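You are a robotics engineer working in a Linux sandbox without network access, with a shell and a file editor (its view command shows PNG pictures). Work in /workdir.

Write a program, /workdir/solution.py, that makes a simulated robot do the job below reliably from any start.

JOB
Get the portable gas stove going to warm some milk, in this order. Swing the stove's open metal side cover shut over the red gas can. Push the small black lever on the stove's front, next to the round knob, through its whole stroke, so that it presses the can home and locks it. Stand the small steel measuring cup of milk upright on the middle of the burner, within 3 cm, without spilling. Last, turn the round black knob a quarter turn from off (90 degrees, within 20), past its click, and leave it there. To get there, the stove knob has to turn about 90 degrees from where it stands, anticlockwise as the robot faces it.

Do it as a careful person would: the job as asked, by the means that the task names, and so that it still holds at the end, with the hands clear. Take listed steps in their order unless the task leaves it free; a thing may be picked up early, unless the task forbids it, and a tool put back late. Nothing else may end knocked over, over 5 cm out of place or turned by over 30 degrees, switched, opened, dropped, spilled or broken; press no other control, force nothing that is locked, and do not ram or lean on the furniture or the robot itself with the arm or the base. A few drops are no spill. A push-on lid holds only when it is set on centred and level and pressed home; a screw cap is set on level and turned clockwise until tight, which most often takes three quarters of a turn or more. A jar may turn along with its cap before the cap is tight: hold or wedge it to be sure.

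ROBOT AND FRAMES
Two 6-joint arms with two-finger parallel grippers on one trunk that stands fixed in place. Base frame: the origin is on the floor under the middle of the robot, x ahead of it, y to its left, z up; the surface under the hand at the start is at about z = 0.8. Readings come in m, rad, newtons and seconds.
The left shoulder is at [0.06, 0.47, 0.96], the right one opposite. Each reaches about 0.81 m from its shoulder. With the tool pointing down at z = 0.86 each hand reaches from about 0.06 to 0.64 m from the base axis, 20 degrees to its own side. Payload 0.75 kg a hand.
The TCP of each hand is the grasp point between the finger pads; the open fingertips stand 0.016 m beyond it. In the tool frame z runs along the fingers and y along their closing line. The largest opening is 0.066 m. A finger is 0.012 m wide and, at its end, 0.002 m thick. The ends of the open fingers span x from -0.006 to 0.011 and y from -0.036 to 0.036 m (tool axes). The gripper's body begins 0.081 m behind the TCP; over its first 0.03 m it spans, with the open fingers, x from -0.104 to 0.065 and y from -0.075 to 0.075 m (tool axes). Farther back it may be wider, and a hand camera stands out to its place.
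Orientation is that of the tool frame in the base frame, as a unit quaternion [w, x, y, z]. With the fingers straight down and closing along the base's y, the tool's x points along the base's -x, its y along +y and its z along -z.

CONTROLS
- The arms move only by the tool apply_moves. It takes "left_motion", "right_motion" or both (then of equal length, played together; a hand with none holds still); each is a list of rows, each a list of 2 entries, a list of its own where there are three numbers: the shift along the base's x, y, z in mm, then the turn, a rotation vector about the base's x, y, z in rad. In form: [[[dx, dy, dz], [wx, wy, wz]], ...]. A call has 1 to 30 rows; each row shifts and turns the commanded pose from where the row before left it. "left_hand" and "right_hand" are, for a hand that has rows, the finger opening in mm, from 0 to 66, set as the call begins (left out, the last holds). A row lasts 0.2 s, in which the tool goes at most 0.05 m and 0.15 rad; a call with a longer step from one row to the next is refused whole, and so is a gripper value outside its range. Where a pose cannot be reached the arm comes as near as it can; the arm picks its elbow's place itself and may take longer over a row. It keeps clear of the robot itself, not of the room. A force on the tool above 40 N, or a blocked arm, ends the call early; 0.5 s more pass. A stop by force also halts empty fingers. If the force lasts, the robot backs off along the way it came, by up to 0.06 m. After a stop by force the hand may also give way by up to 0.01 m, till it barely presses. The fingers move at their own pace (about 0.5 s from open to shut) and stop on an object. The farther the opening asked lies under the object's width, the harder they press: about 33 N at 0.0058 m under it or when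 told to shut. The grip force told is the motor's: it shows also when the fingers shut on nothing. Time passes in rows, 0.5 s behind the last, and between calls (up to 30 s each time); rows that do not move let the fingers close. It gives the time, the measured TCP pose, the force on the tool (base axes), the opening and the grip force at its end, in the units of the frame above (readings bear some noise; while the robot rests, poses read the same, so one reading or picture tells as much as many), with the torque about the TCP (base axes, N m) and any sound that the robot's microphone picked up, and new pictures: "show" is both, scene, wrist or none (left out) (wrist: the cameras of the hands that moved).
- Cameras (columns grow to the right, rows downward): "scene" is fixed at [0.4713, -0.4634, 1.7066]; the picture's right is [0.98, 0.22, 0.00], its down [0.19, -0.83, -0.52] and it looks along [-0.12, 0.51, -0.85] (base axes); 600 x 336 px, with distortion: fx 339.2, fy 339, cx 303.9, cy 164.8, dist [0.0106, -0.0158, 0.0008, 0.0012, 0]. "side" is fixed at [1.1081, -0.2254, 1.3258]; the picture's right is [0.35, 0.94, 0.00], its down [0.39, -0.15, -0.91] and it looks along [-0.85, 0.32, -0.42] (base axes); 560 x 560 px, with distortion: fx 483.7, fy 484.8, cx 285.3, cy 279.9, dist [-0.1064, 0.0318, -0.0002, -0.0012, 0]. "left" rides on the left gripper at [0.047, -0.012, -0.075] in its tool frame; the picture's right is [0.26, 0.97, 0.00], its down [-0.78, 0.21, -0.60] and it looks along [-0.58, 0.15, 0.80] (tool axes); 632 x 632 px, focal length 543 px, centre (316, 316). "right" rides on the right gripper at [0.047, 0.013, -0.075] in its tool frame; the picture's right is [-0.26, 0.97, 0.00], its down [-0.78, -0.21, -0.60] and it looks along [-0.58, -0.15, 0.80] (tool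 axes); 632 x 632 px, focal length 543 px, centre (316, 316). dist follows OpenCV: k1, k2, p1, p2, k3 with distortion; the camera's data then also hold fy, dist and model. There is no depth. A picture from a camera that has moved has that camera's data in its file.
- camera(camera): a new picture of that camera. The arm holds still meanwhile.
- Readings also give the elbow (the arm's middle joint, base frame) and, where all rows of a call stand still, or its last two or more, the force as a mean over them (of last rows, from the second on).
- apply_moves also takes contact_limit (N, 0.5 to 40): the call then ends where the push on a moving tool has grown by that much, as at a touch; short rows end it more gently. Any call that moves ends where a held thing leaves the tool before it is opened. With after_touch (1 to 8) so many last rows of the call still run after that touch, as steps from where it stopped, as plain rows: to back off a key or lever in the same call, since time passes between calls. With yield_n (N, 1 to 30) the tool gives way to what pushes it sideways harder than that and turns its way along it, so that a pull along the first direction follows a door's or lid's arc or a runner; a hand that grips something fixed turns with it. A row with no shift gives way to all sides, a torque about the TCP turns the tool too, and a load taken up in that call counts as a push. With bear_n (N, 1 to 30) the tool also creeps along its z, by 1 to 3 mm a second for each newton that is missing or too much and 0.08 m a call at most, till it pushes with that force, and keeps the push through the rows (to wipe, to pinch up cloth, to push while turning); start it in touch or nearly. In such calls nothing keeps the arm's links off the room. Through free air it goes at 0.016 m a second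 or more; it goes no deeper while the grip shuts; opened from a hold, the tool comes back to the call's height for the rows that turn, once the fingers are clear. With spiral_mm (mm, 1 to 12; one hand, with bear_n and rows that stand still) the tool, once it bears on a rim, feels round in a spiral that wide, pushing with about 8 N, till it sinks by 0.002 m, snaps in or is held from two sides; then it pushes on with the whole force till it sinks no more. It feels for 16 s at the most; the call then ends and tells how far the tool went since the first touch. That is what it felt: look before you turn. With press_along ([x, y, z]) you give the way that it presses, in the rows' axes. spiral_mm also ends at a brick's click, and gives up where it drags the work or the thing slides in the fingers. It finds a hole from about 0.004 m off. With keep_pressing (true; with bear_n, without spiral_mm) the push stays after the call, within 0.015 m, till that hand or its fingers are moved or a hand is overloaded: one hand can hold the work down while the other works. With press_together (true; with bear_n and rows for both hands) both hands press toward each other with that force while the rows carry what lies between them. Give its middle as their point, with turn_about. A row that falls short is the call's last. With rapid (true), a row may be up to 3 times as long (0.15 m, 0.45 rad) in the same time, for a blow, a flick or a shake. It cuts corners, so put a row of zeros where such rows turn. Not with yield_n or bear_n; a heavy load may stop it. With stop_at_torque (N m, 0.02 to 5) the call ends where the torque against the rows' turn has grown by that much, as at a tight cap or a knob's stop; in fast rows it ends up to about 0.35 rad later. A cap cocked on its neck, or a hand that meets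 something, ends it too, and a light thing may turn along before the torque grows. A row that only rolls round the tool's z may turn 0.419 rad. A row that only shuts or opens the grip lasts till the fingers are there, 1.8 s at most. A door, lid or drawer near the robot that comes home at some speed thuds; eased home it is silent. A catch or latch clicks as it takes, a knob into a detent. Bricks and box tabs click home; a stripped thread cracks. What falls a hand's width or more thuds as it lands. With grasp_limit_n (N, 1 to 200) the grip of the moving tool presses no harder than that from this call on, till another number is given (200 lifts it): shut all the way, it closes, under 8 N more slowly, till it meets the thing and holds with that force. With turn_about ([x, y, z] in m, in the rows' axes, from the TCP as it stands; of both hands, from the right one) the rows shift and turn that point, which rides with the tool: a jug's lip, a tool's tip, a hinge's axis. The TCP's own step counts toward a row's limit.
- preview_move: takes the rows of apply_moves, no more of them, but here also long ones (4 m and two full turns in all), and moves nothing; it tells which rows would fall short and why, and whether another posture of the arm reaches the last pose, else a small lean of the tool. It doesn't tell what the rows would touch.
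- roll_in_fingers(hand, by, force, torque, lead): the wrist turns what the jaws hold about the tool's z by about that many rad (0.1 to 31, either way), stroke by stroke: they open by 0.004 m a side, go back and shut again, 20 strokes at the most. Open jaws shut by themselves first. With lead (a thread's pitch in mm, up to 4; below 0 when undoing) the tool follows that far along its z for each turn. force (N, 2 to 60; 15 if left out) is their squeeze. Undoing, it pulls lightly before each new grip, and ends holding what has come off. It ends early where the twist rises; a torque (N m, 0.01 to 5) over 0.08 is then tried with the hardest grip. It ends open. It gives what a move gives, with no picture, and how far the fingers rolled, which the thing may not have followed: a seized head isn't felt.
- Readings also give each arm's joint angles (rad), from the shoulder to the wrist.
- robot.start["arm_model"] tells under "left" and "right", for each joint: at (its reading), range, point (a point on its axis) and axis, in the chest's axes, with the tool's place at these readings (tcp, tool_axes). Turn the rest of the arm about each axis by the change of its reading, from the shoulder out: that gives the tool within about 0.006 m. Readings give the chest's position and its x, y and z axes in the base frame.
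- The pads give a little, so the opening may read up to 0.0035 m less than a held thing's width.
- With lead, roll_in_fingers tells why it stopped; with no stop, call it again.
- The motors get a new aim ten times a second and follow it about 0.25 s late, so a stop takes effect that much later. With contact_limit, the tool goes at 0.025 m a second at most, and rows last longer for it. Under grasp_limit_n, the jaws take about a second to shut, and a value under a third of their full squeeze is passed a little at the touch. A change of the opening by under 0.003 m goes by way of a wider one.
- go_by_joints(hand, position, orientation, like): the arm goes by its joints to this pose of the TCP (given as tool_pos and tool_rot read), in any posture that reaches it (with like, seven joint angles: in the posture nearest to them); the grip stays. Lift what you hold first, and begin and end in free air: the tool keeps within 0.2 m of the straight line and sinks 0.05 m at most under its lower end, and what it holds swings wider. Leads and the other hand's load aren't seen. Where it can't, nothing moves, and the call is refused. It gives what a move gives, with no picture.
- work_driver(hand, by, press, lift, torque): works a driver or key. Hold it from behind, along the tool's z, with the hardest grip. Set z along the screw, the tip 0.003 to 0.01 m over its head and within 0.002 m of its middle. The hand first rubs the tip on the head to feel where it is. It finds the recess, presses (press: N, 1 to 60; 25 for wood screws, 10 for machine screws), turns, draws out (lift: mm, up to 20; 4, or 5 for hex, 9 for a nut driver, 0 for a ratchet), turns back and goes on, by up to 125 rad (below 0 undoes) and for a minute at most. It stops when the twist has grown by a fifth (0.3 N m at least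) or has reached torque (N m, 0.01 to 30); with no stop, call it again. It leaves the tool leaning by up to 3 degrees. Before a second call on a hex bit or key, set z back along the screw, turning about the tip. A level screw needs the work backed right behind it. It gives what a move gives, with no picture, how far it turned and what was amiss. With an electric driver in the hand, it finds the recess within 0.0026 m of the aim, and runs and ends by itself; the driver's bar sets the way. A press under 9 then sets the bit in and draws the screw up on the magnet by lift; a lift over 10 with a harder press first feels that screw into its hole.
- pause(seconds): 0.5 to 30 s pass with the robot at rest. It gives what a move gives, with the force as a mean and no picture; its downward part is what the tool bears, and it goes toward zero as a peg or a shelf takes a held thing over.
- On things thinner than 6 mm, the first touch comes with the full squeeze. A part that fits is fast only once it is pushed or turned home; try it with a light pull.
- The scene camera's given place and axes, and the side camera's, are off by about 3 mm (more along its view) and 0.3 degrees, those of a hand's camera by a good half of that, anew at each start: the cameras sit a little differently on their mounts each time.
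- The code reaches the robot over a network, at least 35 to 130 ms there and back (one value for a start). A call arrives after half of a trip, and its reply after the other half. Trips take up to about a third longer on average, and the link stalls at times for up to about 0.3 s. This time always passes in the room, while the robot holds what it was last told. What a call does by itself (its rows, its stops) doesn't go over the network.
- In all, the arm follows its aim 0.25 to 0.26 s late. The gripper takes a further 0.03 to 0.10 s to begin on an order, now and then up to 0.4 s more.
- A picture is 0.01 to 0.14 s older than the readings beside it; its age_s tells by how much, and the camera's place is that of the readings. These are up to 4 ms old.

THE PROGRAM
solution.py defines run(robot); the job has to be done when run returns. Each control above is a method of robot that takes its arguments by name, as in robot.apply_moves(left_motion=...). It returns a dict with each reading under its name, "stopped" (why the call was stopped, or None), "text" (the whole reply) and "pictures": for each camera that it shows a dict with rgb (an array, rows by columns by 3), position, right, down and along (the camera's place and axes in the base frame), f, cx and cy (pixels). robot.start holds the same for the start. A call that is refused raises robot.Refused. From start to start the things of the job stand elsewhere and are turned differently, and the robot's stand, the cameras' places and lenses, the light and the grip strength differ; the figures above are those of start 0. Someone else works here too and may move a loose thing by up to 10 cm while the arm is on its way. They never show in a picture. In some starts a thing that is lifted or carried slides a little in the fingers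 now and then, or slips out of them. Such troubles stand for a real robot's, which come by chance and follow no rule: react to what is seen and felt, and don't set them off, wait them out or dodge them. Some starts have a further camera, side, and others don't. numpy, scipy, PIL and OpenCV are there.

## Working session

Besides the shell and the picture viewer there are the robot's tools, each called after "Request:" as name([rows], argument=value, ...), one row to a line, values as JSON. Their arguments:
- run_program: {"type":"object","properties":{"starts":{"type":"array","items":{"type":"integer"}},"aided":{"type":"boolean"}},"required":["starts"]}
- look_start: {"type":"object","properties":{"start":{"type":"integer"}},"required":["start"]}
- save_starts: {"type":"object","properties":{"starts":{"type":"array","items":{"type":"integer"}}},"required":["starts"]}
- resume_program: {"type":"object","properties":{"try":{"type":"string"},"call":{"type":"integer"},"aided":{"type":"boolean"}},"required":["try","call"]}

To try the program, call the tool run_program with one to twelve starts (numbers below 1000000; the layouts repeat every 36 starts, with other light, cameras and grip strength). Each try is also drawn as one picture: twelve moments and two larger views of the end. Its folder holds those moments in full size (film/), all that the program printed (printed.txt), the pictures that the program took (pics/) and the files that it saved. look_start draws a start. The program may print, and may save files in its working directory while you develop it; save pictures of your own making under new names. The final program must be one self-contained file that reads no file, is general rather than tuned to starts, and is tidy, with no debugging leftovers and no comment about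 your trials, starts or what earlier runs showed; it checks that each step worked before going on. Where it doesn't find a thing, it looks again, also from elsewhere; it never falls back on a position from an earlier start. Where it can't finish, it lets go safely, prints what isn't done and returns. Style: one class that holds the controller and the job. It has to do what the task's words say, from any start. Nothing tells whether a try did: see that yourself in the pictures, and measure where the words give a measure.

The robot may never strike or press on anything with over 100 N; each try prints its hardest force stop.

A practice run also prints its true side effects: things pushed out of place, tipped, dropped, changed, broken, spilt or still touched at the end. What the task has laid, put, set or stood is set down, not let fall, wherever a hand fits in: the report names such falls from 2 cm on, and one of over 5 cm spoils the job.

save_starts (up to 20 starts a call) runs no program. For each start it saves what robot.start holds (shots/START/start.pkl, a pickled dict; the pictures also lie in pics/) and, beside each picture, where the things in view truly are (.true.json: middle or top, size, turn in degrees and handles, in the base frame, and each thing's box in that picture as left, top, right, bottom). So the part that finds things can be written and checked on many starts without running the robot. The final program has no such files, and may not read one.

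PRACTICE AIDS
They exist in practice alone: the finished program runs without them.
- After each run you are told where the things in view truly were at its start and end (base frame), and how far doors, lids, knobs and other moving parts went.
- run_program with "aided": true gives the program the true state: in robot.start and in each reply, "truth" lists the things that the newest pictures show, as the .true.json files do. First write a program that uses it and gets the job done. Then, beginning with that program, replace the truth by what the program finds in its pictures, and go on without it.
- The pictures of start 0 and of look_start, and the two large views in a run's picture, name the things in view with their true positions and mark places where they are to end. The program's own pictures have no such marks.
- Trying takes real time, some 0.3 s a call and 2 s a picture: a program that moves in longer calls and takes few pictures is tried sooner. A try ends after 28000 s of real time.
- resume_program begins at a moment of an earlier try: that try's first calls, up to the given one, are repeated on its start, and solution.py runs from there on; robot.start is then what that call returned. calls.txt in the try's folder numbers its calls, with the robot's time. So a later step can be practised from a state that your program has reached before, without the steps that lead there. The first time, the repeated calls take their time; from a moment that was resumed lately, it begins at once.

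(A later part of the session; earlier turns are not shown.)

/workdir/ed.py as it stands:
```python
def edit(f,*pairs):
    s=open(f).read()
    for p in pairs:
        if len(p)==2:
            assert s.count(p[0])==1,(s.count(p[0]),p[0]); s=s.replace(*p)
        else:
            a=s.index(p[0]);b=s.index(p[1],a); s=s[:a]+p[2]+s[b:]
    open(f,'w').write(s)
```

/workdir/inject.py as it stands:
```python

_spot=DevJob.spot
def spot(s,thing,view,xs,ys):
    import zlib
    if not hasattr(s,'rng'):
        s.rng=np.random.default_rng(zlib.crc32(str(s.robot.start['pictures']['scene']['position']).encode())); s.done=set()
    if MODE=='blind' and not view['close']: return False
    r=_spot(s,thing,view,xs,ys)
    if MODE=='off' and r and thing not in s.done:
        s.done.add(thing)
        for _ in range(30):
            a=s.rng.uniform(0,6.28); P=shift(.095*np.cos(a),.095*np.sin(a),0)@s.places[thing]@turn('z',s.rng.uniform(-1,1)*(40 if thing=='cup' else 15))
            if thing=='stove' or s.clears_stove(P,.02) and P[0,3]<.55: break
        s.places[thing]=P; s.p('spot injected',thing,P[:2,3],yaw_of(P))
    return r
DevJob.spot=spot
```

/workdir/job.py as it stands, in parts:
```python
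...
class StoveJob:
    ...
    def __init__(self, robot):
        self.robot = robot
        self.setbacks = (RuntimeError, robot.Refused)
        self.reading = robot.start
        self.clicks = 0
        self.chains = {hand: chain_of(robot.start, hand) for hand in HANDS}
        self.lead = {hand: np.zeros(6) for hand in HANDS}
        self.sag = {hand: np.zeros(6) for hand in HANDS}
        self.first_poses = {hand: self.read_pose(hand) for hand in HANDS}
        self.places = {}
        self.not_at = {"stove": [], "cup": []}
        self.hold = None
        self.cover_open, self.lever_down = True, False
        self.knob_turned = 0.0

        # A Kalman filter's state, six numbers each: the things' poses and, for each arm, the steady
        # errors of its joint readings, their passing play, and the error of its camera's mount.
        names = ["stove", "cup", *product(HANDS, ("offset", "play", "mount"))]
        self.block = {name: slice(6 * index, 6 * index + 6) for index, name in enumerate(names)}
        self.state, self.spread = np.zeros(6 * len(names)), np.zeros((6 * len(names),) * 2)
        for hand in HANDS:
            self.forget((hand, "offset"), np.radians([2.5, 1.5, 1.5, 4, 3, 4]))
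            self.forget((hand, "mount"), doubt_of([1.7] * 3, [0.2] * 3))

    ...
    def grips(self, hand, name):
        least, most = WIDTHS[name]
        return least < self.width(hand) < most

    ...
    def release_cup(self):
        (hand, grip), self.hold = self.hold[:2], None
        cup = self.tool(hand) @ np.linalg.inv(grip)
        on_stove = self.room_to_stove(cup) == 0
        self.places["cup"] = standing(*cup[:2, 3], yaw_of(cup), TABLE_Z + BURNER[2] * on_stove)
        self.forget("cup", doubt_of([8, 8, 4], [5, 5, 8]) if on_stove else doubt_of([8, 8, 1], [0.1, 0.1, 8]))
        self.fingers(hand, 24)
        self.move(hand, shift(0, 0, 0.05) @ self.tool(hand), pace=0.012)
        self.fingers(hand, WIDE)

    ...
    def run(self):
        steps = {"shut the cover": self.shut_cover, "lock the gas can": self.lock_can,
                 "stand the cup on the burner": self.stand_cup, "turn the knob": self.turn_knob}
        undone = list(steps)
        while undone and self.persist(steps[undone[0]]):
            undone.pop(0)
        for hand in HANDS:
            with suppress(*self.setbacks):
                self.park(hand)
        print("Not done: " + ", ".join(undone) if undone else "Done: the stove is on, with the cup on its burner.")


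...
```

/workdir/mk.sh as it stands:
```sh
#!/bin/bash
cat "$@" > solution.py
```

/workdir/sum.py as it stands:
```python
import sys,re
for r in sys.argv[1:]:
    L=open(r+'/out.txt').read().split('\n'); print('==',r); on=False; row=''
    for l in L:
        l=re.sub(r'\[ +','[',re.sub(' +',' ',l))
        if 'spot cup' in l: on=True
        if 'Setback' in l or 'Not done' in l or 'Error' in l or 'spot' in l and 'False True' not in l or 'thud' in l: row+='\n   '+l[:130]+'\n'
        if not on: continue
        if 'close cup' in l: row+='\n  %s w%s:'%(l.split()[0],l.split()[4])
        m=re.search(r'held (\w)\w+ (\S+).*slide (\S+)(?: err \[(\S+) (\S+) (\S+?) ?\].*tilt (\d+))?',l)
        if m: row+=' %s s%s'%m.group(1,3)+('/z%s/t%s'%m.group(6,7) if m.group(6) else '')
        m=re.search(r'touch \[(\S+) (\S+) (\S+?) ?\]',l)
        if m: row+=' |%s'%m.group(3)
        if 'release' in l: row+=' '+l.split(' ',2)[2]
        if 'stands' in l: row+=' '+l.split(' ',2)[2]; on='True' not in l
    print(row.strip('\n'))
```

View /workdir/v/m227.png

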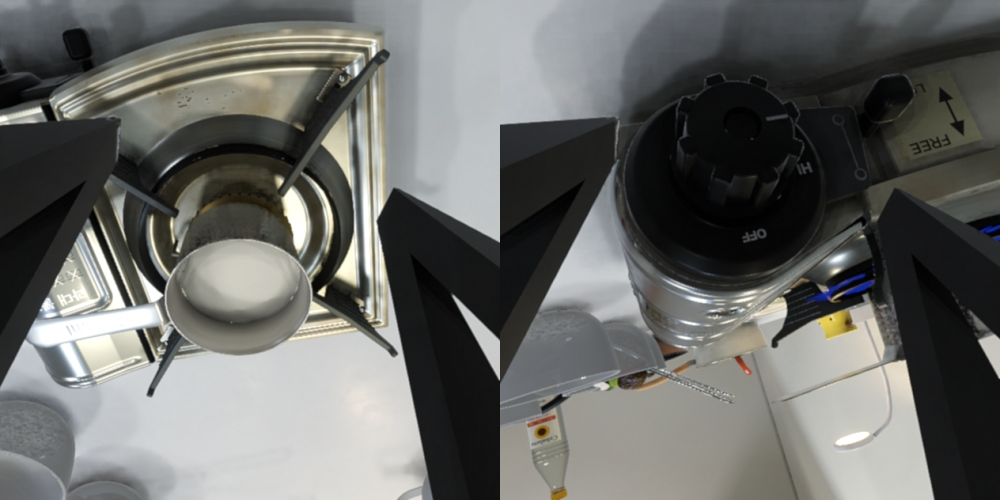

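```bash
cd /workdir && python - <<'E'
from ed import edit
edit('job.py',
('''        self.hold = None
        self.cover_open''','''        self.hold, self.dropped = None, False
        self.cover_open'''),
('''        (hand, grip), self.hold = self.hold[:2], None
''','''        (hand, grip), self.hold = self.hold[:2], None
        self.dropped |= not self.grips(hand, "cup")
'''),
('''        print("Not done: " + ", ".join(undone) if undone else "Done: the stove is on, with the cup on its burner.")
''','''        print("Not done: " + ", ".join(undone) if undone else "The stove is on, with the cup on its burner.")
        if self.dropped:
            print("The cup slipped out of the fingers on the way, so milk may have been spilt.")
'''))
E
./mk.sh vision.py job.py dev.py inject.py; echo "MODE='blind'" >> solution.py; python -c "import solution"
```

```text
(no output)
```

Request:
run_program(starts=[228,229,230], aided=true)

```text
start 228: the program ran to its end; ended at 201 s after 146 calls; force stops 0; side effects: none; picture: runs/019_start228/film.png
truly, at the start (base frame, m): gas can cover middle [0.607, 0.215, 0.929], turned to 108.0 degrees (shut 0.0, open 108.0); gas can lever middle [0.484, 0.217, 0.854], slid to 0.0001 (shut 0.0, open 0.024); measuring cup middle [0.459, -0.006, 0.826], turned -90.0 degrees; stove burner top [0.609, 0.291, 0.894], turned -90.0 degrees; stove knob middle [0.476, 0.149, 0.84], turned to 0.0 degrees (shut 0.0, open 170.0); portable gas stove middle [0.6, 0.25, 0.852], turned -90.0 degrees; butane can middle [0.611, 0.147, 0.844], turned -90.0 degrees
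truly, at the end (base frame, m): gas can cover middle [0.609, 0.139, 0.867], turned to -0.0 degrees (shut 0.0, open 108.0); gas can lever middle [0.486, 0.215, 0.83], slid to 0.0238 (shut 0.0, open 0.024); measuring cup middle [0.617, 0.242, 0.911], turned -87.0 degrees; stove burner top [0.609, 0.291, 0.894], turned -89.0 degrees; stove knob middle [0.478, 0.147, 0.84], turned to 91.9 degrees (shut 0.0, open 170.0); portable gas stove middle [0.601, 0.249, 0.852], turned -89.0 degrees
truly, parts that move: gas can cover turns from 0 (shut) to 108 (open) degrees: 108 at the start, -0 to 108 on the way, -0 at the end; gas can lever slides from 0 (shut) to 24 (open) mm: 0.1 at the start, 0.1 to 24 on the way, 23.8 at the end; stove knob turns from 0 (shut) to 170 (open) degrees: 0 at the start, 0 to 91.9 on the way, 91.9 at the end; cutlery drawer slides from 0 (shut) to 330 (open) mm: 0 at the start, 0 to 0 on the way, 0 at the end; can pusher slides from 0 (shut) to 6 (open) mm: 0 at the start, 0 to 6 on the way, 6 at the end; utensil drawer slides from 0 (shut) to 330 (open) mm: 0 at the start, 0 to 0 on the way, 0 at the end

start 229: the program ran to its end; ended at 226 s after 180 calls; force stops 0; side effects: none; picture: runs/019_start229/film.png
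truly, at the start (base frame, m): gas can cover middle [0.608, 0.265, 0.929], turned to 108.0 degrees (shut 0.0, open 108.0); gas can lever middle [0.485, 0.267, 0.854], slid to 0.0001 (shut 0.0, open 0.024); measuring cup middle [0.386, -0.17, 0.826], turned -90.0 degrees; stove burner top [0.609, 0.341, 0.894], turned -90.0 degrees; stove knob middle [0.476, 0.199, 0.84], turned to 0.0 degrees (shut 0.0, open 170.0); portable gas stove middle [0.6, 0.3, 0.852], turned -90.0 degrees; butane can middle [0.612, 0.197, 0.844], turned -90.0 degrees; cutlery drawer middle [0.513, 0.375, 0.702], slid to 0.0 (shut 0.0, open 0.33); utensil drawer middle [0.513, -0.084, 0.702], slid to 0.0 (shut 0.0, open 0.33)
truly, at the end (base frame, m): gas can cover middle [0.607, 0.191, 0.867], turned to -0.0 degrees (shut 0.0, open 108.0); gas can lever middle [0.484, 0.268, 0.83], slid to 0.0238 (shut 0.0, open 0.024); measuring cup middle [0.611, 0.302, 0.911], turned -92.0 degrees; stove burner top [0.609, 0.342, 0.894], turned -90.0 degrees; stove knob middle [0.476, 0.201, 0.84], turned to 93.3 degrees (shut 0.0, open 170.0); portable gas stove middle [0.6, 0.301, 0.852], turned -90.0 degrees; kitchen timer dial middle [0.625, -0.525, 0.848], turned to 0.0 degrees (shut 0.0, open 355.0)
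truly, parts that move: gas can cover turns from 0 (shut) to 108 (open) degrees: 108 at the start, -0 to 108 on the way, -0 at the end; gas can lever slides from 0 (shut) to 24 (open) mm: 0.1 at the start, 0.1 to 24 on the way, 23.8 at the end; stove knob turns from 0 (shut) to 170 (open) degrees: 0 at the start, 0 to 93.3 on the way, 93.3 at the end; cutlery drawer slides from 0 (shut) to 330 (open) mm: 0 at the start, 0 to 0 on the way, 0 at the end; utensil drawer slides from 0 (shut) to 330 (open) mm: 0 at the start, 0 to 0 on the way, 0 at the end; kitchen timer dial turns from 0 (shut) to 355 (open) degrees: 0 at the start, 0 to 0 on the way, 0 at the end; can pusher slides from 0 (shut) to 6 (open) mm: 0 at the start, 0 to 0 on the way, 0 at the end

start 230: the program ran to its end; ended at 244 s after 184 calls; force stops 0; side effects: none; picture: runs/019_start230/film.png
truly, at the start (base frame, m): gas can cover middle [0.557, 0.265, 0.929], turned to 108.0 degrees (shut 0.0, open 108.0); gas can lever middle [0.434, 0.267, 0.854], slid to 0.0001 (shut 0.0, open 0.024); measuring cup middle [0.487, -0.069, 0.826], turned -90.0 degrees; stove burner top [0.559, 0.341, 0.894], turned -90.0 degrees; stove knob middle [0.426, 0.199, 0.84], turned to 0.0 degrees (shut 0.0, open 170.0); kitchen timer dial middle [0.575, -0.525, 0.848], turned to 0.0 degrees (shut 0.0, open 355.0); kitchen timer middle [0.575, -0.525, 0.817], turned -80.0 degrees; portable gas stove middle [0.55, 0.3, 0.852], turned -90.0 degrees; butane can middle [0.561, 0.197, 0.844], turned -90.0 degrees; cutlery drawer middle [0.463, 0.375, 0.702], slid to 0.0 (shut 0.0, open 0.33); kitchen scale tare button middle [0.584, -0.745, 0.819], slid to -0.0 (shut 0.0, open 0.002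); kitchen scale middle [0.67, -0.69, 0.809], turned -90.0 degrees; salt shaker middle [0.77, -0.495, 0.844], turned -90.0 degrees; chopping board middle [0.68, -0.249, 0.802], turned -90.0 degrees
truly, at the end (base frame, m): gas can cover middle [0.562, 0.188, 0.867], turned to -0.0 degrees (shut 0.0, open 108.0); gas can lever middle [0.437, 0.262, 0.83], slid to 0.0238 (shut 0.0, open 0.024); measuring cup middle [0.565, 0.294, 0.911], turned -89.0 degrees; stove burner top [0.56, 0.34, 0.894], turned -89.0 degrees; stove knob middle [0.431, 0.195, 0.84], turned to 89.6 degrees (shut 0.0, open 170.0); portable gas stove middle [0.552, 0.298, 0.852], turned -89.0 degrees; kitchen timer dial middle [0.575, -0.525, 0.848], turned to 0.0 degrees (shut 0.0, open 355.0); kitchen timer middle [0.575, -0.525, 0.817], turned -80.0 degrees; cutlery drawer middle [0.463, 0.375, 0.702], slid to 0.0 (shut 0.0, open 0.33); butane can middle [0.561, 0.196, 0.844], turned -89.0 degrees; linen drawer middle [0.463, -0.543, 0.702], slid to 0.0 (shut 0.0, open 0.33)
truly, parts that move: gas can cover turns from 0 (shut) to 108 (open) degrees: 108 at the start, -0 to 108 on the way, -0 at the end; gas can lever slides from 0 (shut) to 24 (open) mm: 0.1 at the start, -0 to 24 on the way, 23.8 at the end; stove knob turns from 0 (shut) to 170 (open) degrees: 0 at the start, 0 to 89.6 on the way, 89.6 at the end; kitchen timer dial turns from 0 (shut) to 355 (open) degrees: 0 at the start, 0 to 0 on the way, 0 at the end; cutlery drawer slides from 0 (shut) to 330 (open) mm: 0 at the start, 0 to 0 on the way, 0 at the end; kitchen scale tare button slides from 0 (shut) to 2 (open) mm: -0 at the start, -0 to -0 on the way, -0 at the end; can pusher slides from 0 (shut) to 6 (open)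 mm: 0 at the start, 0 to 0 on the way, 0 at the end; utensil drawer slides from 0 (shut) to 330 (open) mm: 0 at the start, 0 to 0 on the way, 0 at the end
```

```bash
cd /workdir && python sum.py runs/019_* | grep -v '^$' | cut -c1-200; for d in runs/019_*; do tail -3 $d/out.txt | cut -c1-160; grep stands $d/out.txt; done; ./mk.sh vision.py job.py; python -c "import solution"; awk 'length>120' solution.py; grep -n "truth\|open(\|pickle" solution.py
```

```text
== runs/019_start228
   17 t14 spot stove True True [0.6089 0.2297 0.8 ]
   65 t85 spot cup True False False
   70 t94 spot cup True True [0.4664 0.015 0.8 ]
  85 w3.3: l s0.0/z-1.1/t0 l s0.0/z-1.5/t1 l s0.0/z-1./t1 l s0.0/z-0.2/t1 |0.2 release at [0. -1. 0.] stands True [1.7 -6.2 2.1] 1.2
== runs/019_start229
   15 t11 spot stove True True [0.6081 0.3273 0.8 ]
   67 t80 spot cup True False False
   72 t90 spot cup True True [0.3773 -0.1318 0.8 ]
  84 w4.4: r s1.0/z8./t4 r s2.0/z8.2/t4 |3.1 |4.3 release at [-1. -1. 1.]
  114 w4.2: l s2.5/z6./t4 l s2.5/z5.1/t4 l s3.0/z5.1/t3 l s2.5/z4./t4 |4.4 |5.4 release at [1. 1. 1.] stands True [-0.4 1.2 3.4] 0.6
== runs/019_start230
   15 t11 spot stove True True [0.5552 0.2988 0.8 ]
   64 t79 spot cup True False False
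   69 t89 spot cup True True [0.4843 -0.0249 0.8 ]
  84 w4.3: r s0.0/z7.1/t4 r s0.0/z8./t4 |3.6 |6. |7.7 release at [2. 4. 2.]
  114 w3.5: l s3.0/z6./t4 l s3.5/z5.4/t3 l s3.0/z6.4/t3 l s3.5/z5.8/t3 |1.1 release at [0. -0. 1.] stands True [0.5 -4.5 1.2] 1.6
144 t196 look stove left 0.54 innov [-1.2 -2.   1. ] [0.4 0.1 0.5] at [0.597 0.244 0.8  ] -1 err [-3.7 -5.5  0.3] [ 0.1  0.  -2. ]
The stove is on, with the cup on its burner.
146 t201 knob 90.0 minq5 0.508 [-0.4 -0.3  0.4  2.4  0.8  4.2] [-0. -0. -0. -0. -0. -0.]
105 t143 stands True [ 1.7 -6.2  2.1] 1.2
178 t221 look stove left 0.49 innov [-0.2  0.2 -0.2] [ 0.2  0.  -0. ] at [0.606 0.299 0.8  ] -1 err [ 5.7 -1.5 -0.2] [-0.   0.1 -1.3]
The stove is on, with the cup on its burner.
180 t226 knob 92.0 minq5 0.401 [-1.5  0.2 -0.   4.1 -1.3 -1.5] [ 0.3  0.1 -0.1 -1.1 -0.4 -1.1]
136 t169 stands True [-0.4  1.2  3.4] 0.6
182 t240 look stove left 0.47 innov [ 0.6 -0.8  1.2] [ 0.2 -0.   0.3] at [0.551 0.298 0.802] -0 err [-0.8 -0.2  1.5] [ 0.1  0.1 -1. ]
The stove is on, with the cup on its burner.
184 t244 knob 88.0 minq5 0.456 [-0.1  0.1 -0.1 -0.1  0.8 -1.6] [0.1 0.  0.1 0.9 0.2 0.4]
135 t177 stands True [ 0.5 -4.5  1.2] 1.6
```

Request:
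run_program(starts=[231,232,233,234,235,236,237,238,239,240,241,242])

```text
start 231: the program ran to its end; ended at 156 s after 113 calls; force stops 0; side effects: none; picture: runs/020_start231/film.png
truly, at the start (base frame, m): gas can cover middle [0.558, 0.215, 0.929], turned to 108.0 degrees (shut 0.0, open 108.0); gas can lever middle [0.434, 0.217, 0.854], slid to 0.0001 (shut 0.0, open 0.024); measuring cup middle [0.428, -0.032, 0.826], turned -90.0 degrees; stove burner top [0.559, 0.291, 0.894], turned -90.0 degrees; stove knob middle [0.426, 0.149, 0.84], turned to 0.0 degrees (shut 0.0, open 170.0); portable gas stove middle [0.55, 0.25, 0.852], turned -90.0 degrees; butane can middle [0.561, 0.147, 0.844], turned -90.0 degrees; can pusher middle [0.632, 0.159, 0.835], slid to 0.0 (shut 0.0, open 0.006); utensil drawer middle [0.463, -0.134, 0.702], slid to 0.0 (shut 0.0, open 0.33)
truly, at the end (base frame, m): gas can cover middle [0.555, 0.141, 0.867], turned to -0.0 degrees (shut 0.0, open 108.0); gas can lever middle [0.433, 0.22, 0.83], slid to 0.0238 (shut 0.0, open 0.024); measuring cup middle [0.559, 0.248, 0.911], turned -93.0 degrees; stove knob middle [0.424, 0.153, 0.84], turned to 93.7 degrees (shut 0.0, open 170.0); portable gas stove middle [0.549, 0.252, 0.852], turned -91.0 degrees; kitchen timer dial middle [0.575, -0.575, 0.848], turned to 0.0 degrees (shut 0.0, open 355.0); cutlery drawer middle [0.463, 0.325, 0.702], slid to 0.0 (shut 0.0, open 0.33); kitchen timer middle [0.575, -0.575, 0.817], turned -80.0 degrees
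truly, parts that move: gas can cover turns from 0 (shut) to 108 (open) degrees: 108 at the start, -0 to 108 on the way, -0 at the end; gas can lever slides from 0 (shut) to 24 (open) mm: 0.1 at the start, 0.1 to 24 on the way, 23.8 at the end; stove knob turns from 0 (shut) to 170 (open) degrees: 0 at the start, 0 to 93.7 on the way, 93.7 at the end; can pusher slides from 0 (shut) to 6 (open) mm: 0 at the start, 0 to 6 on the way, 5.9 at the end; utensil drawer slides from 0 (shut) to 330 (open) mm: 0 at the start, 0 to 0 on the way, 0 at the end; cutlery drawer slides from 0 (shut) to 330 (open) mm: 0 at the start, 0 to 0 on the way, 0 at the end; kitchen timer dial turns from 0 (shut) to 355 (open) degrees: 0 at the start, 0 to 0 on the way, 0 at the end
The stove is on, with the cup on its burner.

start 232: the program ran to its end; ended at 161 s after 112 calls; force stops 0; side effects: none; picture: runs/020_start232/film.png
truly, at the start (base frame, m): gas can cover middle [0.508, 0.215, 0.929], turned to 108.0 degrees (shut 0.0, open 108.0); gas can lever middle [0.384, 0.217, 0.854], slid to 0.0001 (shut 0.0, open 0.024); measuring cup middle [0.35, -0.03, 0.826], turned -90.0 degrees; stove burner top [0.509, 0.291, 0.894], turned -90.0 degrees; stove knob middle [0.376, 0.149, 0.84], turned to 0.0 degrees (shut 0.0, open 170.0); portable gas stove middle [0.5, 0.25, 0.852], turned -90.0 degrees; butane can middle [0.511, 0.147, 0.844], turned -90.0 degrees; can pusher middle [0.582, 0.159, 0.835], slid to 0.0 (shut 0.0, open 0.006)
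truly, at the end (base frame, m): gas can cover middle [0.507, 0.14, 0.867], turned to -0.0 degrees (shut 0.0, open 108.0); gas can lever middle [0.384, 0.218, 0.83], slid to 0.0238 (shut 0.0, open 0.024); measuring cup middle [0.51, 0.251, 0.911], turned -92.0 degrees; stove burner top [0.509, 0.292, 0.894], turned -90.0 degrees; stove knob middle [0.375, 0.151, 0.84], turned to 92.0 degrees (shut 0.0, open 170.0); portable gas stove middle [0.5, 0.251, 0.852], turned -90.0 degrees; kitchen timer dial middle [0.525, -0.575, 0.848], turned to 0.0 degrees (shut 0.0, open 355.0); kitchen timer middle [0.525, -0.575, 0.817], turned -80.0 degrees; butane can middle [0.505, 0.148, 0.844], turned -90.0 degrees; linen drawer middle [0.413, -0.593, 0.702], slid to 0.0 (shut 0.0, open 0.33)
truly, parts that move: gas can cover turns from 0 (shut) to 108 (open) degrees: 108 at the start, -0 to 108 on the way, -0 at the end; gas can lever slides from 0 (shut) to 24 (open) mm: 0.1 at the start, -0 to 24 on the way, 23.8 at the end; stove knob turns from 0 (shut) to 170 (open) degrees: 0 at the start, 0 to 92 on the way, 92 at the end; can pusher slides from 0 (shut) to 6 (open) mm: 0 at the start, 0 to 6 on the way, 6 at the end; kitchen timer dial turns from 0 (shut) to 355 (open) degrees: 0 at the start, 0 to 0 on the way, 0 at the end; linen drawer slides from 0 (shut) to 330 (open) mm: 0 at the start, 0 to 0 on the way, 0 at the end
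The stove is on, with the cup on its burner.

start 233: the program ran to its end; ended at 163 s after 120 calls; force stops 0; side effects: none; picture: runs/020_start233/film.png
truly, at the start (base frame, m): gas can cover middle [0.557, 0.265, 0.929], turned to 108.0 degrees (shut 0.0, open 108.0); gas can lever middle [0.434, 0.267, 0.854], slid to 0.0001 (shut 0.0, open 0.024); measuring cup middle [0.422, -0.035, 0.826], turned -90.0 degrees; stove burner top [0.559, 0.341, 0.894], turned -90.0 degrees; stove knob middle [0.426, 0.199, 0.84], turned to 0.0 degrees (shut 0.0, open 170.0); kitchen timer dial middle [0.575, -0.525, 0.848], turned to 0.0 degrees (shut 0.0, open 355.0); kitchen timer middle [0.575, -0.525, 0.817], turned -80.0 degrees; linen drawer middle [0.463, -0.543, 0.702], slid to 0.0 (shut 0.0, open 0.33); kitchen scale middle [0.67, -0.69, 0.809], turned -90.0 degrees; salt shaker middle [0.77, -0.495, 0.844], turned -90.0 degrees; chopping board middle [0.68, -0.249, 0.802], turned -90.0 degrees; portable gas stove middle [0.55, 0.3, 0.852], turned -90.0 degrees
truly, at the end (base frame, m): gas can cover middle [0.558, 0.189, 0.867], turned to -0.0 degrees (shut 0.0, open 108.0); gas can lever middle [0.435, 0.265, 0.83], slid to 0.0238 (shut 0.0, open 0.024); measuring cup middle [0.557, 0.301, 0.911], turned -94.0 degrees; stove burner top [0.559, 0.341, 0.894], turned -90.0 degrees; stove knob middle [0.427, 0.197, 0.84], turned to 92.6 degrees (shut 0.0, open 170.0); portable gas stove middle [0.55, 0.299, 0.852], turned -90.0 degrees; kitchen timer dial middle [0.575, -0.525, 0.848], turned to 0.0 degrees (shut 0.0, open 355.0); kitchen timer middle [0.575, -0.525, 0.817], turned -80.0 degrees; cutlery drawer middle [0.463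, 0.375, 0.702], slid to 0.0 (shut 0.0, open 0.33); linen drawer middle [0.463, -0.543, 0.702], slid to 0.0 (shut 0.0, open 0.33); butane can middle [0.557, 0.197, 0.844], turned -89.0 degrees
truly, parts that move: gas can cover turns from 0 (shut) to 108 (open) degrees: 108 at the start, -0 to 108 on the way, -0 at the end; gas can lever slides from 0 (shut) to 24 (open) mm: 0.1 at the start, 0.1 to 24 on the way, 23.8 at the end; stove knob turns from 0 (shut) to 170 (open) degrees: 0 at the start, 0 to 92.6 on the way, 92.6 at the end; kitchen timer dial turns from 0 (shut) to 355 (open) degrees: 0 at the start, 0 to 0 on the way, 0 at the end; linen drawer slides from 0 (shut) to 330 (open) mm: 0 at the start, 0 to 0 on the way, 0 at the end; can pusher slides from 0 (shut) to 6 (open) mm: 0 at the start, 0 to 0 on the way, 0 at the end; cutlery drawer slides from 0 (shut) to 330 (open) mm: 0 at the start, 0 to 0 on the way, 0 at the end; utensil drawer slides from 0 (shut) to 330 (open) mm: 0 at the start, 0 to 0 on the way, 0 at the end
The stove is on, with the cup on its burner.

start 234: the program ran to its end; ended at 208 s after 151 calls; force stops 0; side effects: none; picture: runs/020_start234/film.png
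truly, at the start (base frame, m): gas can cover middle [0.558, 0.215, 0.929], turned to 108.0 degrees (shut 0.0, open 108.0); gas can lever middle [0.434, 0.217, 0.854], slid to 0.0001 (shut 0.0, open 0.024); measuring cup middle [0.381, -0.232, 0.826], turned -90.0 degrees; stove burner top [0.559, 0.291, 0.894], turned -90.0 degrees; stove knob middle [0.426, 0.149, 0.84], turned to 0.0 degrees (shut 0.0, open 170.0); portable gas stove middle [0.55, 0.25, 0.852], turned -90.0 degrees; butane can middle [0.561, 0.147, 0.844], turned -90.0 degrees; utensil drawer middle [0.463, -0.134, 0.702], slid to 0.0 (shut 0.0, open 0.33); can pusher middle [0.632, 0.159, 0.835], slid to 0.0 (shut 0.0, open 0.006)
truly, at the end (base frame, m): gas can cover middle [0.553, 0.144, 0.867], turned to -0.0 degrees (shut 0.0, open 108.0); gas can lever middle [0.433, 0.225, 0.83], slid to 0.0238 (shut 0.0, open 0.024); measuring cup middle [0.561, 0.253, 0.911], turned -92.0 degrees; stove knob middle [0.422, 0.158, 0.84], turned to 94.9 degrees (shut 0.0, open 170.0); portable gas stove middle [0.549, 0.254, 0.852], turned -92.0 degrees; kitchen timer dial middle [0.575, -0.575, 0.848], turned to 0.0 degrees (shut 0.0, open 355.0); kitchen timer middle [0.575, -0.575, 0.817], turned -80.0 degrees; butane can middle [0.552, 0.152, 0.844], turned -92.0 degrees
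truly, parts that move: gas can cover turns from 0 (shut) to 108 (open) degrees: 108 at the start, -0 to 108 on the way, -0 at the end; gas can lever slides from 0 (shut) to 24 (open) mm: 0.1 at the start, -0 to 24 on the way, 23.8 at the end; stove knob turns from 0 (shut) to 170 (open) degrees: 0 at the start, 0 to 94.9 on the way, 94.9 at the end; utensil drawer slides from 0 (shut) to 330 (open) mm: 0 at the start, 0 to 0 on the way, 0 at the end; can pusher slides from 0 (shut) to 6 (open) mm: 0 at the start, 0 to 6 on the way, 6 at the end; kitchen timer dial turns from 0 (shut) to 355 (open) degrees: 0 at the start, 0 to 0 on the way, 0 at the end
The stove is on, with the cup on its burner.

start 235: the program ran to its end; ended at 229 s after 178 calls; force stops 0; side effects: none; picture: runs/020_start235/film.png
truly, at the start (base frame, m): gas can cover middle [0.557, 0.215, 0.929], turned to 108.0 degrees (shut 0.0, open 108.0); gas can lever middle [0.434, 0.217, 0.854], slid to 0.0001 (shut 0.0, open 0.024); measuring cup middle [0.479, -0.132, 0.826], turned -90.0 degrees; stove burner top [0.559, 0.291, 0.894], turned -90.0 degrees; stove knob middle [0.426, 0.149, 0.84], turned to 0.0 degrees (shut 0.0, open 170.0); portable gas stove middle [0.55, 0.25, 0.852], turned -90.0 degrees; butane can middle [0.561, 0.147, 0.844], turned -90.0 degrees; utensil drawer middle [0.463, -0.134, 0.702], slid to 0.0 (shut 0.0, open 0.33)
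truly, at the end (base frame, m): gas can cover middle [0.558, 0.14, 0.867], turned to -0.0 degrees (shut 0.0, open 108.0); gas can lever middle [0.435, 0.217, 0.83], slid to 0.0238 (shut 0.0, open 0.024); measuring cup middle [0.542, 0.254, 0.911], turned -118.0 degrees; stove knob middle [0.426, 0.15, 0.84], turned to 90.3 degrees (shut 0.0, open 170.0); portable gas stove middle [0.55, 0.25, 0.852], turned -90.0 degrees; kitchen timer dial middle [0.575, -0.575, 0.848], turned to 0.0 degrees (shut 0.0, open 355.0); kitchen timer middle [0.575, -0.575, 0.817], turned -80.0 degrees; cutlery drawer middle [0.463, 0.325, 0.702], slid to 0.0 (shut 0.0, open 0.33)
truly, parts that move: gas can cover turns from 0 (shut) to 108 (open) degrees: 108 at the start, -0 to 108 on the way, -0 at the end; gas can lever slides from 0 (shut) to 24 (open) mm: 0.1 at the start, 0.1 to 24 on the way, 23.8 at the end; stove knob turns from 0 (shut) to 170 (open) degrees: 0 at the start, 0 to 90.3 on the way, 90.3 at the end; utensil drawer slides from 0 (shut) to 330 (open) mm: 0 at the start, 0 to 0 on the way, 0 at the end; can pusher slides from 0 (shut) to 6 (open) mm: 0 at the start, 0 to 6 on the way, 5.9 at the end; cutlery drawer slides from 0 (shut) to 330 (open) mm: 0 at the start, 0 to 0 on the way, 0 at the end; kitchen timer dial turns from 0 (shut) to 355 (open) degrees: 0 at the start, 0 to 0 on the way, 0 at the end
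Setback: the left hand was stopped: stopped in row 1 (left hand): the held thing left the tool; the commanded pose is now the measured one
The stove is on, with the cup on its burner.
The cup slipped out of the fingers on the way, so milk may have been spilt.

start 236: the program ran to its end; ended at 176 s after 124 calls; force stops 0; side effects: none; picture: runs/020_start236/film.png
truly, at the start (base frame, m): gas can cover middle [0.557, 0.215, 0.929], turned to 108.0 degrees (shut 0.0, open 108.0); gas can lever middle [0.434, 0.217, 0.854], slid to 0.0001 (shut 0.0, open 0.024); measuring cup middle [0.43, -0.034, 0.826], turned -90.0 degrees; stove burner top [0.559, 0.291, 0.894], turned -90.0 degrees; stove knob middle [0.426, 0.149, 0.84], turned to 0.0 degrees (shut 0.0, open 170.0); kitchen timer dial middle [0.575, -0.575, 0.848], turned to 0.0 degrees (shut 0.0, open 355.0); kitchen timer middle [0.575, -0.575, 0.817], turned -80.0 degrees; portable gas stove middle [0.55, 0.25, 0.852], turned -90.0 degrees; chopping board middle [0.68, -0.299, 0.802], turned -90.0 degrees; butane can middle [0.561, 0.147, 0.844], turned -90.0 degrees; salt shaker middle [0.77, -0.545, 0.844], turned -90.0 degrees; kitchen scale middle [0.67, -0.74, 0.809], turned -90.0 degrees
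truly, at the end (base frame, m): gas can cover middle [0.554, 0.142, 0.867], turned to -0.0 degrees (shut 0.0, open 108.0); gas can lever middle [0.433, 0.221, 0.83], slid to 0.0238 (shut 0.0, open 0.024); measuring cup middle [0.558, 0.253, 0.911], turned -93.0 degrees; stove burner top [0.559, 0.294, 0.894], turned -91.0 degrees; stove knob middle [0.423, 0.154, 0.84], turned to 93.6 degrees (shut 0.0, open 170.0); portable gas stove middle [0.549, 0.253, 0.852], turned -91.0 degrees; kitchen timer dial middle [0.575, -0.575, 0.848], turned to 0.0 degrees (shut 0.0, open 355.0); cutlery drawer middle [0.463, 0.325, 0.702], slid to 0.0 (shut 0.0, open 0.33); kitchen timer middle [0.575, -0.575, 0.817], turned -80.0 degrees
truly, parts that move: gas can cover turns from 0 (shut) to 108 (open) degrees: 108 at the start, -0 to 108 on the way, -0 at the end; gas can lever slides from 0 (shut) to 24 (open) mm: 0.1 at the start, -0 to 24 on the way, 23.8 at the end; stove knob turns from 0 (shut) to 170 (open) degrees: 0 at the start, 0 to 93.6 on the way, 93.6 at the end; kitchen timer dial turns from 0 (shut) to 355 (open) degrees: 0 at the start, 0 to 0 on the way, 0 at the end; can pusher slides from 0 (shut) to 6 (open) mm: 0 at the start, 0 to 0 on the way, 0 at the end; cutlery drawer slides from 0 (shut) to 330 (open) mm: 0 at the start, 0 to 0 on the way, 0 at the end; utensil drawer slides from 0 (shut) to 330 (open) mm: 0 at the start, 0 to 0 on the way, 0 at the end
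The stove is on, with the cup on its burner.

start 237: the program ran to its end; ended at 166 s after 119 calls; force stops 0; side effects: none; picture: runs/020_start237/film.png
truly, at the start (base frame, m): gas can cover middle [0.507, 0.265, 0.929], turned to 108.0 degrees (shut 0.0, open 108.0); gas can lever middle [0.384, 0.267, 0.854], slid to 0.0001 (shut 0.0, open 0.024); measuring cup middle [0.431, 0.048, 0.826], turned -90.0 degrees; stove burner top [0.509, 0.341, 0.894], turned -90.0 degrees; stove knob middle [0.376, 0.199, 0.84], turned to 0.0 degrees (shut 0.0, open 170.0); kitchen timer dial middle [0.525, -0.525, 0.848], turned to 0.0 degrees (shut 0.0, open 355.0); kitchen timer middle [0.525, -0.525, 0.817], turned -80.0 degrees; salt shaker middle [0.72, -0.495, 0.844], turned -90.0 degrees; kitchen scale middle [0.62, -0.69, 0.809], turned -90.0 degrees; chopping board middle [0.63, -0.249, 0.802], turned -90.0 degrees; portable gas stove middle [0.5, 0.3, 0.852], turned -90.0 degrees; butane can middle [0.511, 0.197, 0.844], turned -90.0 degrees
truly, at the end (base frame, m): gas can cover middle [0.511, 0.189, 0.867], turned to -0.0 degrees (shut 0.0, open 108.0); gas can lever middle [0.387, 0.264, 0.83], slid to 0.0238 (shut 0.0, open 0.024); measuring cup middle [0.505, 0.3, 0.911], turned -99.0 degrees; stove burner top [0.51, 0.34, 0.894], turned -89.0 degrees; stove knob middle [0.38, 0.197, 0.84], turned to 93.9 degrees (shut 0.0, open 170.0); portable gas stove middle [0.502, 0.299, 0.852], turned -89.0 degrees; kitchen timer dial middle [0.525, -0.525, 0.848], turned to 0.0 degrees (shut 0.0, open 355.0); kitchen timer middle [0.525, -0.525, 0.817], turned -80.0 degrees; butane can middle [0.509, 0.196, 0.844], turned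 -89.0 degrees; cutlery drawer middle [0.413, 0.375, 0.702], slid to 0.0 (shut 0.0, open 0.33); linen drawer middle [0.413, -0.543, 0.702], slid to 0.0 (shut 0.0, open 0.33)
truly, parts that move: gas can cover turns from 0 (shut) to 108 (open) degrees: 108 at the start, -0 to 108 on the way, -0 at the end; gas can lever slides from 0 (shut) to 24 (open) mm: 0.1 at the start, 0.1 to 24 on the way, 23.8 at the end; stove knob turns from 0 (shut) to 170 (open) degrees: 0 at the start, 0 to 93.9 on the way, 93.9 at the end; kitchen timer dial turns from 0 (shut) to 355 (open) degrees: 0 at the start, 0 to 0 on the way, 0 at the end; can pusher slides from 0 (shut) to 6 (open) mm: 0 at the start, 0 to 6 on the way, 6 at the end; cutlery drawer slides from 0 (shut) to 330 (open) mm: 0 at the start, 0 to 0 on the way, 0 at the end; utensil drawer slides from 0 (shut) to 330 (open) mm: 0 at the start, 0 to 0 on the way, 0 at the end; linen drawer slides from 0 (shut) to 330 (open) mm: 0 at the start, 0 to 0 on the way, 0 at the end
The stove is on, with the cup on its burner.

start 238: the program ran to its end; ended at 220 s after 158 calls; force stops 0; side effects: none; picture: runs/020_start238/film.png
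truly, at the start (base frame, m): gas can cover middle [0.608, 0.215, 0.929], turned to 108.0 degrees (shut 0.0, open 108.0); gas can lever middle [0.484, 0.217, 0.854], slid to 0.0001 (shut 0.0, open 0.024); measuring cup middle [0.438, -0.232, 0.826], turned -90.0 degrees; stove burner top [0.609, 0.291, 0.894], turned -90.0 degrees; stove knob middle [0.476, 0.149, 0.84], turned to 0.0 degrees (shut 0.0, open 170.0); portable gas stove middle [0.6, 0.25, 0.852], turned -90.0 degrees; butane can middle [0.611, 0.147, 0.844], turned -90.0 degrees; utensil drawer middle [0.513, -0.134, 0.702], slid to 0.0 (shut 0.0, open 0.33)
truly, at the end (base frame, m): gas can cover middle [0.611, 0.138, 0.867], turned to -0.0 degrees (shut 0.0, open 108.0); gas can lever middle [0.486, 0.212, 0.83], slid to 0.0239 (shut 0.0, open 0.024); measuring cup middle [0.614, 0.247, 0.911], turned -88.0 degrees; stove knob middle [0.479, 0.145, 0.84], turned to 89.7 degrees (shut 0.0, open 170.0); portable gas stove middle [0.601, 0.248, 0.852], turned -89.0 degrees
truly, parts that move: gas can cover turns from 0 (shut) to 108 (open) degrees: 108 at the start, -0 to 108 on the way, -0 at the end; gas can lever slides from 0 (shut) to 24 (open) mm: 0.1 at the start, 0.1 to 24 on the way, 23.9 at the end; stove knob turns from 0 (shut) to 170 (open) degrees: 0 at the start, 0 to 89.7 on the way, 89.7 at the end; utensil drawer slides from 0 (shut) to 330 (open) mm: 0 at the start, 0 to 0 on the way, 0 at the end; can pusher slides from 0 (shut) to 6 (open) mm: 0 at the start, 0 to 0 on the way, 0 at the end; cutlery drawer slides from 0 (shut) to 330 (open) mm: 0 at the start, 0 to 0 on the way, 0 at the end
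The stove is on, with the cup on its burner.

start 239: the program ran to its end; ended at 226 s after 154 calls; force stops 0; side effects: none; picture: runs/020_start239/film.png
truly, at the start (base frame, m): gas can cover middle [0.508, 0.215, 0.929], turned to 108.0 degrees (shut 0.0, open 108.0); gas can lever middle [0.384, 0.217, 0.854], slid to 0.0001 (shut 0.0, open 0.024); measuring cup middle [0.324, -0.249, 0.826], turned -90.0 degrees; stove burner top [0.509, 0.291, 0.894], turned -90.0 degrees; stove knob middle [0.376, 0.149, 0.84], turned to 0.0 degrees (shut 0.0, open 170.0); portable gas stove middle [0.5, 0.25, 0.852], turned -90.0 degrees; butane can middle [0.511, 0.147, 0.844], turned -90.0 degrees; can pusher middle [0.582, 0.159, 0.835], slid to 0.0 (shut 0.0, open 0.006)
truly, at the end (base frame, m): gas can cover middle [0.51, 0.137, 0.867], turned to -0.0 degrees (shut 0.0, open 108.0); gas can lever middle [0.385, 0.211, 0.83], slid to 0.0238 (shut 0.0, open 0.024); measuring cup middle [0.508, 0.244, 0.911], turned -94.0 degrees; stove burner top [0.508, 0.289, 0.894], turned -89.0 degrees; stove knob middle [0.379, 0.144, 0.84], turned to 89.7 degrees (shut 0.0, open 170.0); portable gas stove middle [0.5, 0.247, 0.852], turned -89.0 degrees; kitchen timer dial middle [0.525, -0.575, 0.848], turned to 0.0 degrees (shut 0.0, open 355.0); kitchen timer middle [0.525, -0.575, 0.817], turned -80.0 degrees; butane can middle [0.509, 0.145, 0.844], turned -89.0 degrees; linen drawer middle [0.413, -0.593, 0.702], slid to 0.0 (shut 0.0, open 0.33)
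truly, parts that move: gas can cover turns from 0 (shut) to 108 (open) degrees: 108 at the start, -0 to 108 on the way, -0 at the end; gas can lever slides from 0 (shut) to 24 (open) mm: 0.1 at the start, 0.1 to 24 on the way, 23.8 at the end; stove knob turns from 0 (shut) to 170 (open) degrees: 0 at the start, 0 to 89.9 on the way, 89.7 at the end; can pusher slides from 0 (shut) to 6 (open) mm: 0 at the start, 0 to 6 on the way, 6 at the end; kitchen timer dial turns from 0 (shut) to 355 (open) degrees: 0 at the start, 0 to 0 on the way, 0 at the end; utensil drawer slides from 0 (shut) to 330 (open) mm: 0 at the start, 0 to 0 on the way, 0 at the end; linen drawer slides from 0 (shut) to 330 (open) mm: 0 at the start, 0 to 0 on the way, 0 at the end
The stove is on, with the cup on its burner.

start 240: the program ran to its end; ended at 168 s after 116 calls; force stops 0; side effects: none; picture: runs/020_start240/film.png
truly, at the start (base frame, m): gas can cover middle [0.607, 0.265, 0.929], turned to 108.0 degrees (shut 0.0, open 108.0); gas can lever middle [0.484, 0.267, 0.854], slid to 0.0001 (shut 0.0, open 0.024); measuring cup middle [0.408, -0.04, 0.826], turned -90.0 degrees; stove burner top [0.609, 0.341, 0.894], turned -90.0 degrees; stove knob middle [0.476, 0.199, 0.84], turned to 0.0 degrees (shut 0.0, open 170.0); kitchen timer dial middle [0.625, -0.525, 0.848], turned to 0.0 degrees (shut 0.0, open 355.0); kitchen timer middle [0.625, -0.525, 0.817], turned -80.0 degrees; portable gas stove middle [0.6, 0.3, 0.852], turned -90.0 degrees; butane can middle [0.611, 0.197, 0.844], turned -90.0 degrees; kitchen scale tare button middle [0.634, -0.745, 0.819], slid to -0.0 (shut 0.0, open 0.002); cutlery drawer middle [0.513, 0.375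, 0.702], slid to 0.0 (shut 0.0, open 0.33); can pusher middle [0.682, 0.209, 0.835], slid to 0.0 (shut 0.0, open 0.006)
truly, at the end (base frame, m): gas can cover middle [0.613, 0.187, 0.867], turned to -0.0 degrees (shut 0.0, open 108.0); gas can lever middle [0.488, 0.26, 0.83], slid to 0.0238 (shut 0.0, open 0.024); measuring cup middle [0.612, 0.291, 0.911], turned -90.0 degrees; stove knob middle [0.481, 0.193, 0.84], turned to 89.4 degrees (shut 0.0, open 170.0); portable gas stove middle [0.602, 0.297, 0.852], turned -88.0 degrees; kitchen timer dial middle [0.625, -0.525, 0.848], turned to 0.0 degrees (shut 0.0, open 355.0)
truly, parts that move: gas can cover turns from 0 (shut) to 108 (open) degrees: 108 at the start, -0 to 108 on the way, -0 at the end; gas can lever slides from 0 (shut) to 24 (open) mm: 0.1 at the start, 0.1 to 24 on the way, 23.8 at the end; stove knob turns from 0 (shut) to 170 (open) degrees: 0 at the start, 0 to 89.4 on the way, 89.4 at the end; kitchen timer dial turns from 0 (shut) to 355 (open) degrees: 0 at the start, 0 to 0 on the way, 0 at the end; kitchen scale tare button slides from 0 (shut) to 2 (open) mm: -0 at the start, -0 to -0 on the way, -0 at the end; cutlery drawer slides from 0 (shut) to 330 (open) mm: 0 at the start, 0 to 0 on the way, 0 at the end; can pusher slides from 0 (shut) to 6 (open) mm: 0 at the start, 0 to 6 on the way, 6 at the end
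The stove is on, with the cup on its burner.

start 241: the program ran to its end; ended at 238 s after 169 calls; force stops 0; side effects: none; picture: runs/020_start241/film.png
truly, at the start (base frame, m): gas can cover middle [0.607, 0.215, 0.929], turned to 108.0 degrees (shut 0.0, open 108.0); gas can lever middle [0.484, 0.217, 0.854], slid to 0.0001 (shut 0.0, open 0.024); measuring cup middle [0.479, -0.092, 0.826], turned -90.0 degrees; stove burner top [0.609, 0.291, 0.894], turned -90.0 degrees; stove knob middle [0.476, 0.149, 0.84], turned to 0.0 degrees (shut 0.0, open 170.0); portable gas stove middle [0.6, 0.25, 0.852], turned -90.0 degrees; butane can middle [0.611, 0.147, 0.844], turned -90.0 degrees; cutlery drawer middle [0.513, 0.325, 0.702], slid to 0.0 (shut 0.0, open 0.33); can pusher middle [0.682, 0.159, 0.835], slid to 0.0 (shut 0.0, open 0.006)
truly, at the end (base frame, m): gas can cover middle [0.606, 0.141, 0.867], turned to -0.0 degrees (shut 0.0, open 108.0); gas can lever middle [0.484, 0.219, 0.83], slid to 0.0238 (shut 0.0, open 0.024); measuring cup middle [0.608, 0.247, 0.911], turned -94.0 degrees; stove burner top [0.609, 0.293, 0.894], turned -91.0 degrees; stove knob middle [0.475, 0.152, 0.84], turned to 90.9 degrees (shut 0.0, open 170.0); portable gas stove middle [0.6, 0.252, 0.852], turned -91.0 degrees
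truly, parts that move: gas can cover turns from 0 (shut) to 108 (open) degrees: 108 at the start, -0 to 108 on the way, -0 at the end; gas can lever slides from 0 (shut) to 24 (open) mm: 0.1 at the start, 0.1 to 24 on the way, 23.8 at the end; stove knob turns from 0 (shut) to 170 (open) degrees: 0 at the start, 0 to 90.9 on the way, 90.9 at the end; cutlery drawer slides from 0 (shut) to 330 (open) mm: 0 at the start, 0 to 0 on the way, 0 at the end; can pusher slides from 0 (shut) to 6 (open) mm: 0 at the start, 0 to 6 on the way, 6 at the end; utensil drawer slides from 0 (shut) to 330 (open) mm: 0 at the start, 0 to 0 on the way, 0 at the end
The stove is on, with the cup on its burner.

start 242: the program ran to its end; ended at 203 s after 146 calls; force stops 0; side effects: none; picture: runs/020_start242/film.png
truly, at the start (base frame, m): gas can cover middle [0.557, 0.265, 0.929], turned to 108.0 degrees (shut 0.0, open 108.0); gas can lever middle [0.434, 0.267, 0.854], slid to 0.0001 (shut 0.0, open 0.024); measuring cup middle [0.427, -0.193, 0.826], turned -90.0 degrees; stove burner top [0.559, 0.341, 0.894], turned -90.0 degrees; stove knob middle [0.426, 0.199, 0.84], turned to 0.0 degrees (shut 0.0, open 170.0); kitchen timer dial middle [0.575, -0.525, 0.848], turned to 0.0 degrees (shut 0.0, open 355.0); kitchen timer middle [0.575, -0.525, 0.817], turned -80.0 degrees; portable gas stove middle [0.55, 0.3, 0.852], turned -90.0 degrees; butane can middle [0.561, 0.197, 0.844], turned -90.0 degrees; can pusher middle [0.632, 0.209, 0.835], slid to 0.0 (shut 0.0, open 0.006); kitchen scale tare button middle [0.584, -0.745, 0.819], slid to -0.0 (shut 0.0, open 0.002); kitchen scale middle [0.67, -0.69, 0.809], turned -90.0 degrees;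 salt shaker middle [0.77, -0.495, 0.844], turned -90.0 degrees; chopping board middle [0.68, -0.249, 0.802], turned -90.0 degrees
truly, at the end (base frame, m): gas can cover middle [0.557, 0.189, 0.867], turned to -0.0 degrees (shut 0.0, open 108.0); gas can lever middle [0.434, 0.266, 0.83], slid to 0.0238 (shut 0.0, open 0.024); measuring cup middle [0.56, 0.296, 0.911], turned -92.0 degrees; stove burner top [0.558, 0.341, 0.894], turned -90.0 degrees; stove knob middle [0.426, 0.199, 0.84], turned to 88.7 degrees (shut 0.0, open 170.0); portable gas stove middle [0.55, 0.299, 0.852], turned -90.0 degrees; kitchen timer dial middle [0.575, -0.525, 0.848], turned to 0.0 degrees (shut 0.0, open 355.0); kitchen timer middle [0.575, -0.525, 0.817], turned -80.0 degrees; butane can middle [0.556, 0.197, 0.844], turned -90.0 degrees; linen drawer middle [0.463, -0.543, 0.702], slid to 0.0 (shut 0.0, open 0.33)
truly, parts that move: gas can cover turns from 0 (shut) to 108 (open) degrees: 108 at the start, -0 to 108 on the way, -0 at the end; gas can lever slides from 0 (shut) to 24 (open) mm: 0.1 at the start, 0.1 to 24 on the way, 23.8 at the end; stove knob turns from 0 (shut) to 170 (open) degrees: 0 at the start, 0 to 88.7 on the way, 88.7 at the end; kitchen timer dial turns from 0 (shut) to 355 (open) degrees: 0 at the start, 0 to 0 on the way, 0 at the end; can pusher slides from 0 (shut) to 6 (open) mm: 0 at the start, 0 to 6 on the way, 6 at the end; kitchen scale tare button slides from 0 (shut) to 2 (open) mm: -0 at the start, -0 to -0 on the way, -0 at the end; linen drawer slides from 0 (shut) to 330 (open) mm: 0 at the start, 0 to 0 on the way, 0 at the end
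The stove is on, with the cup on its burner.
```

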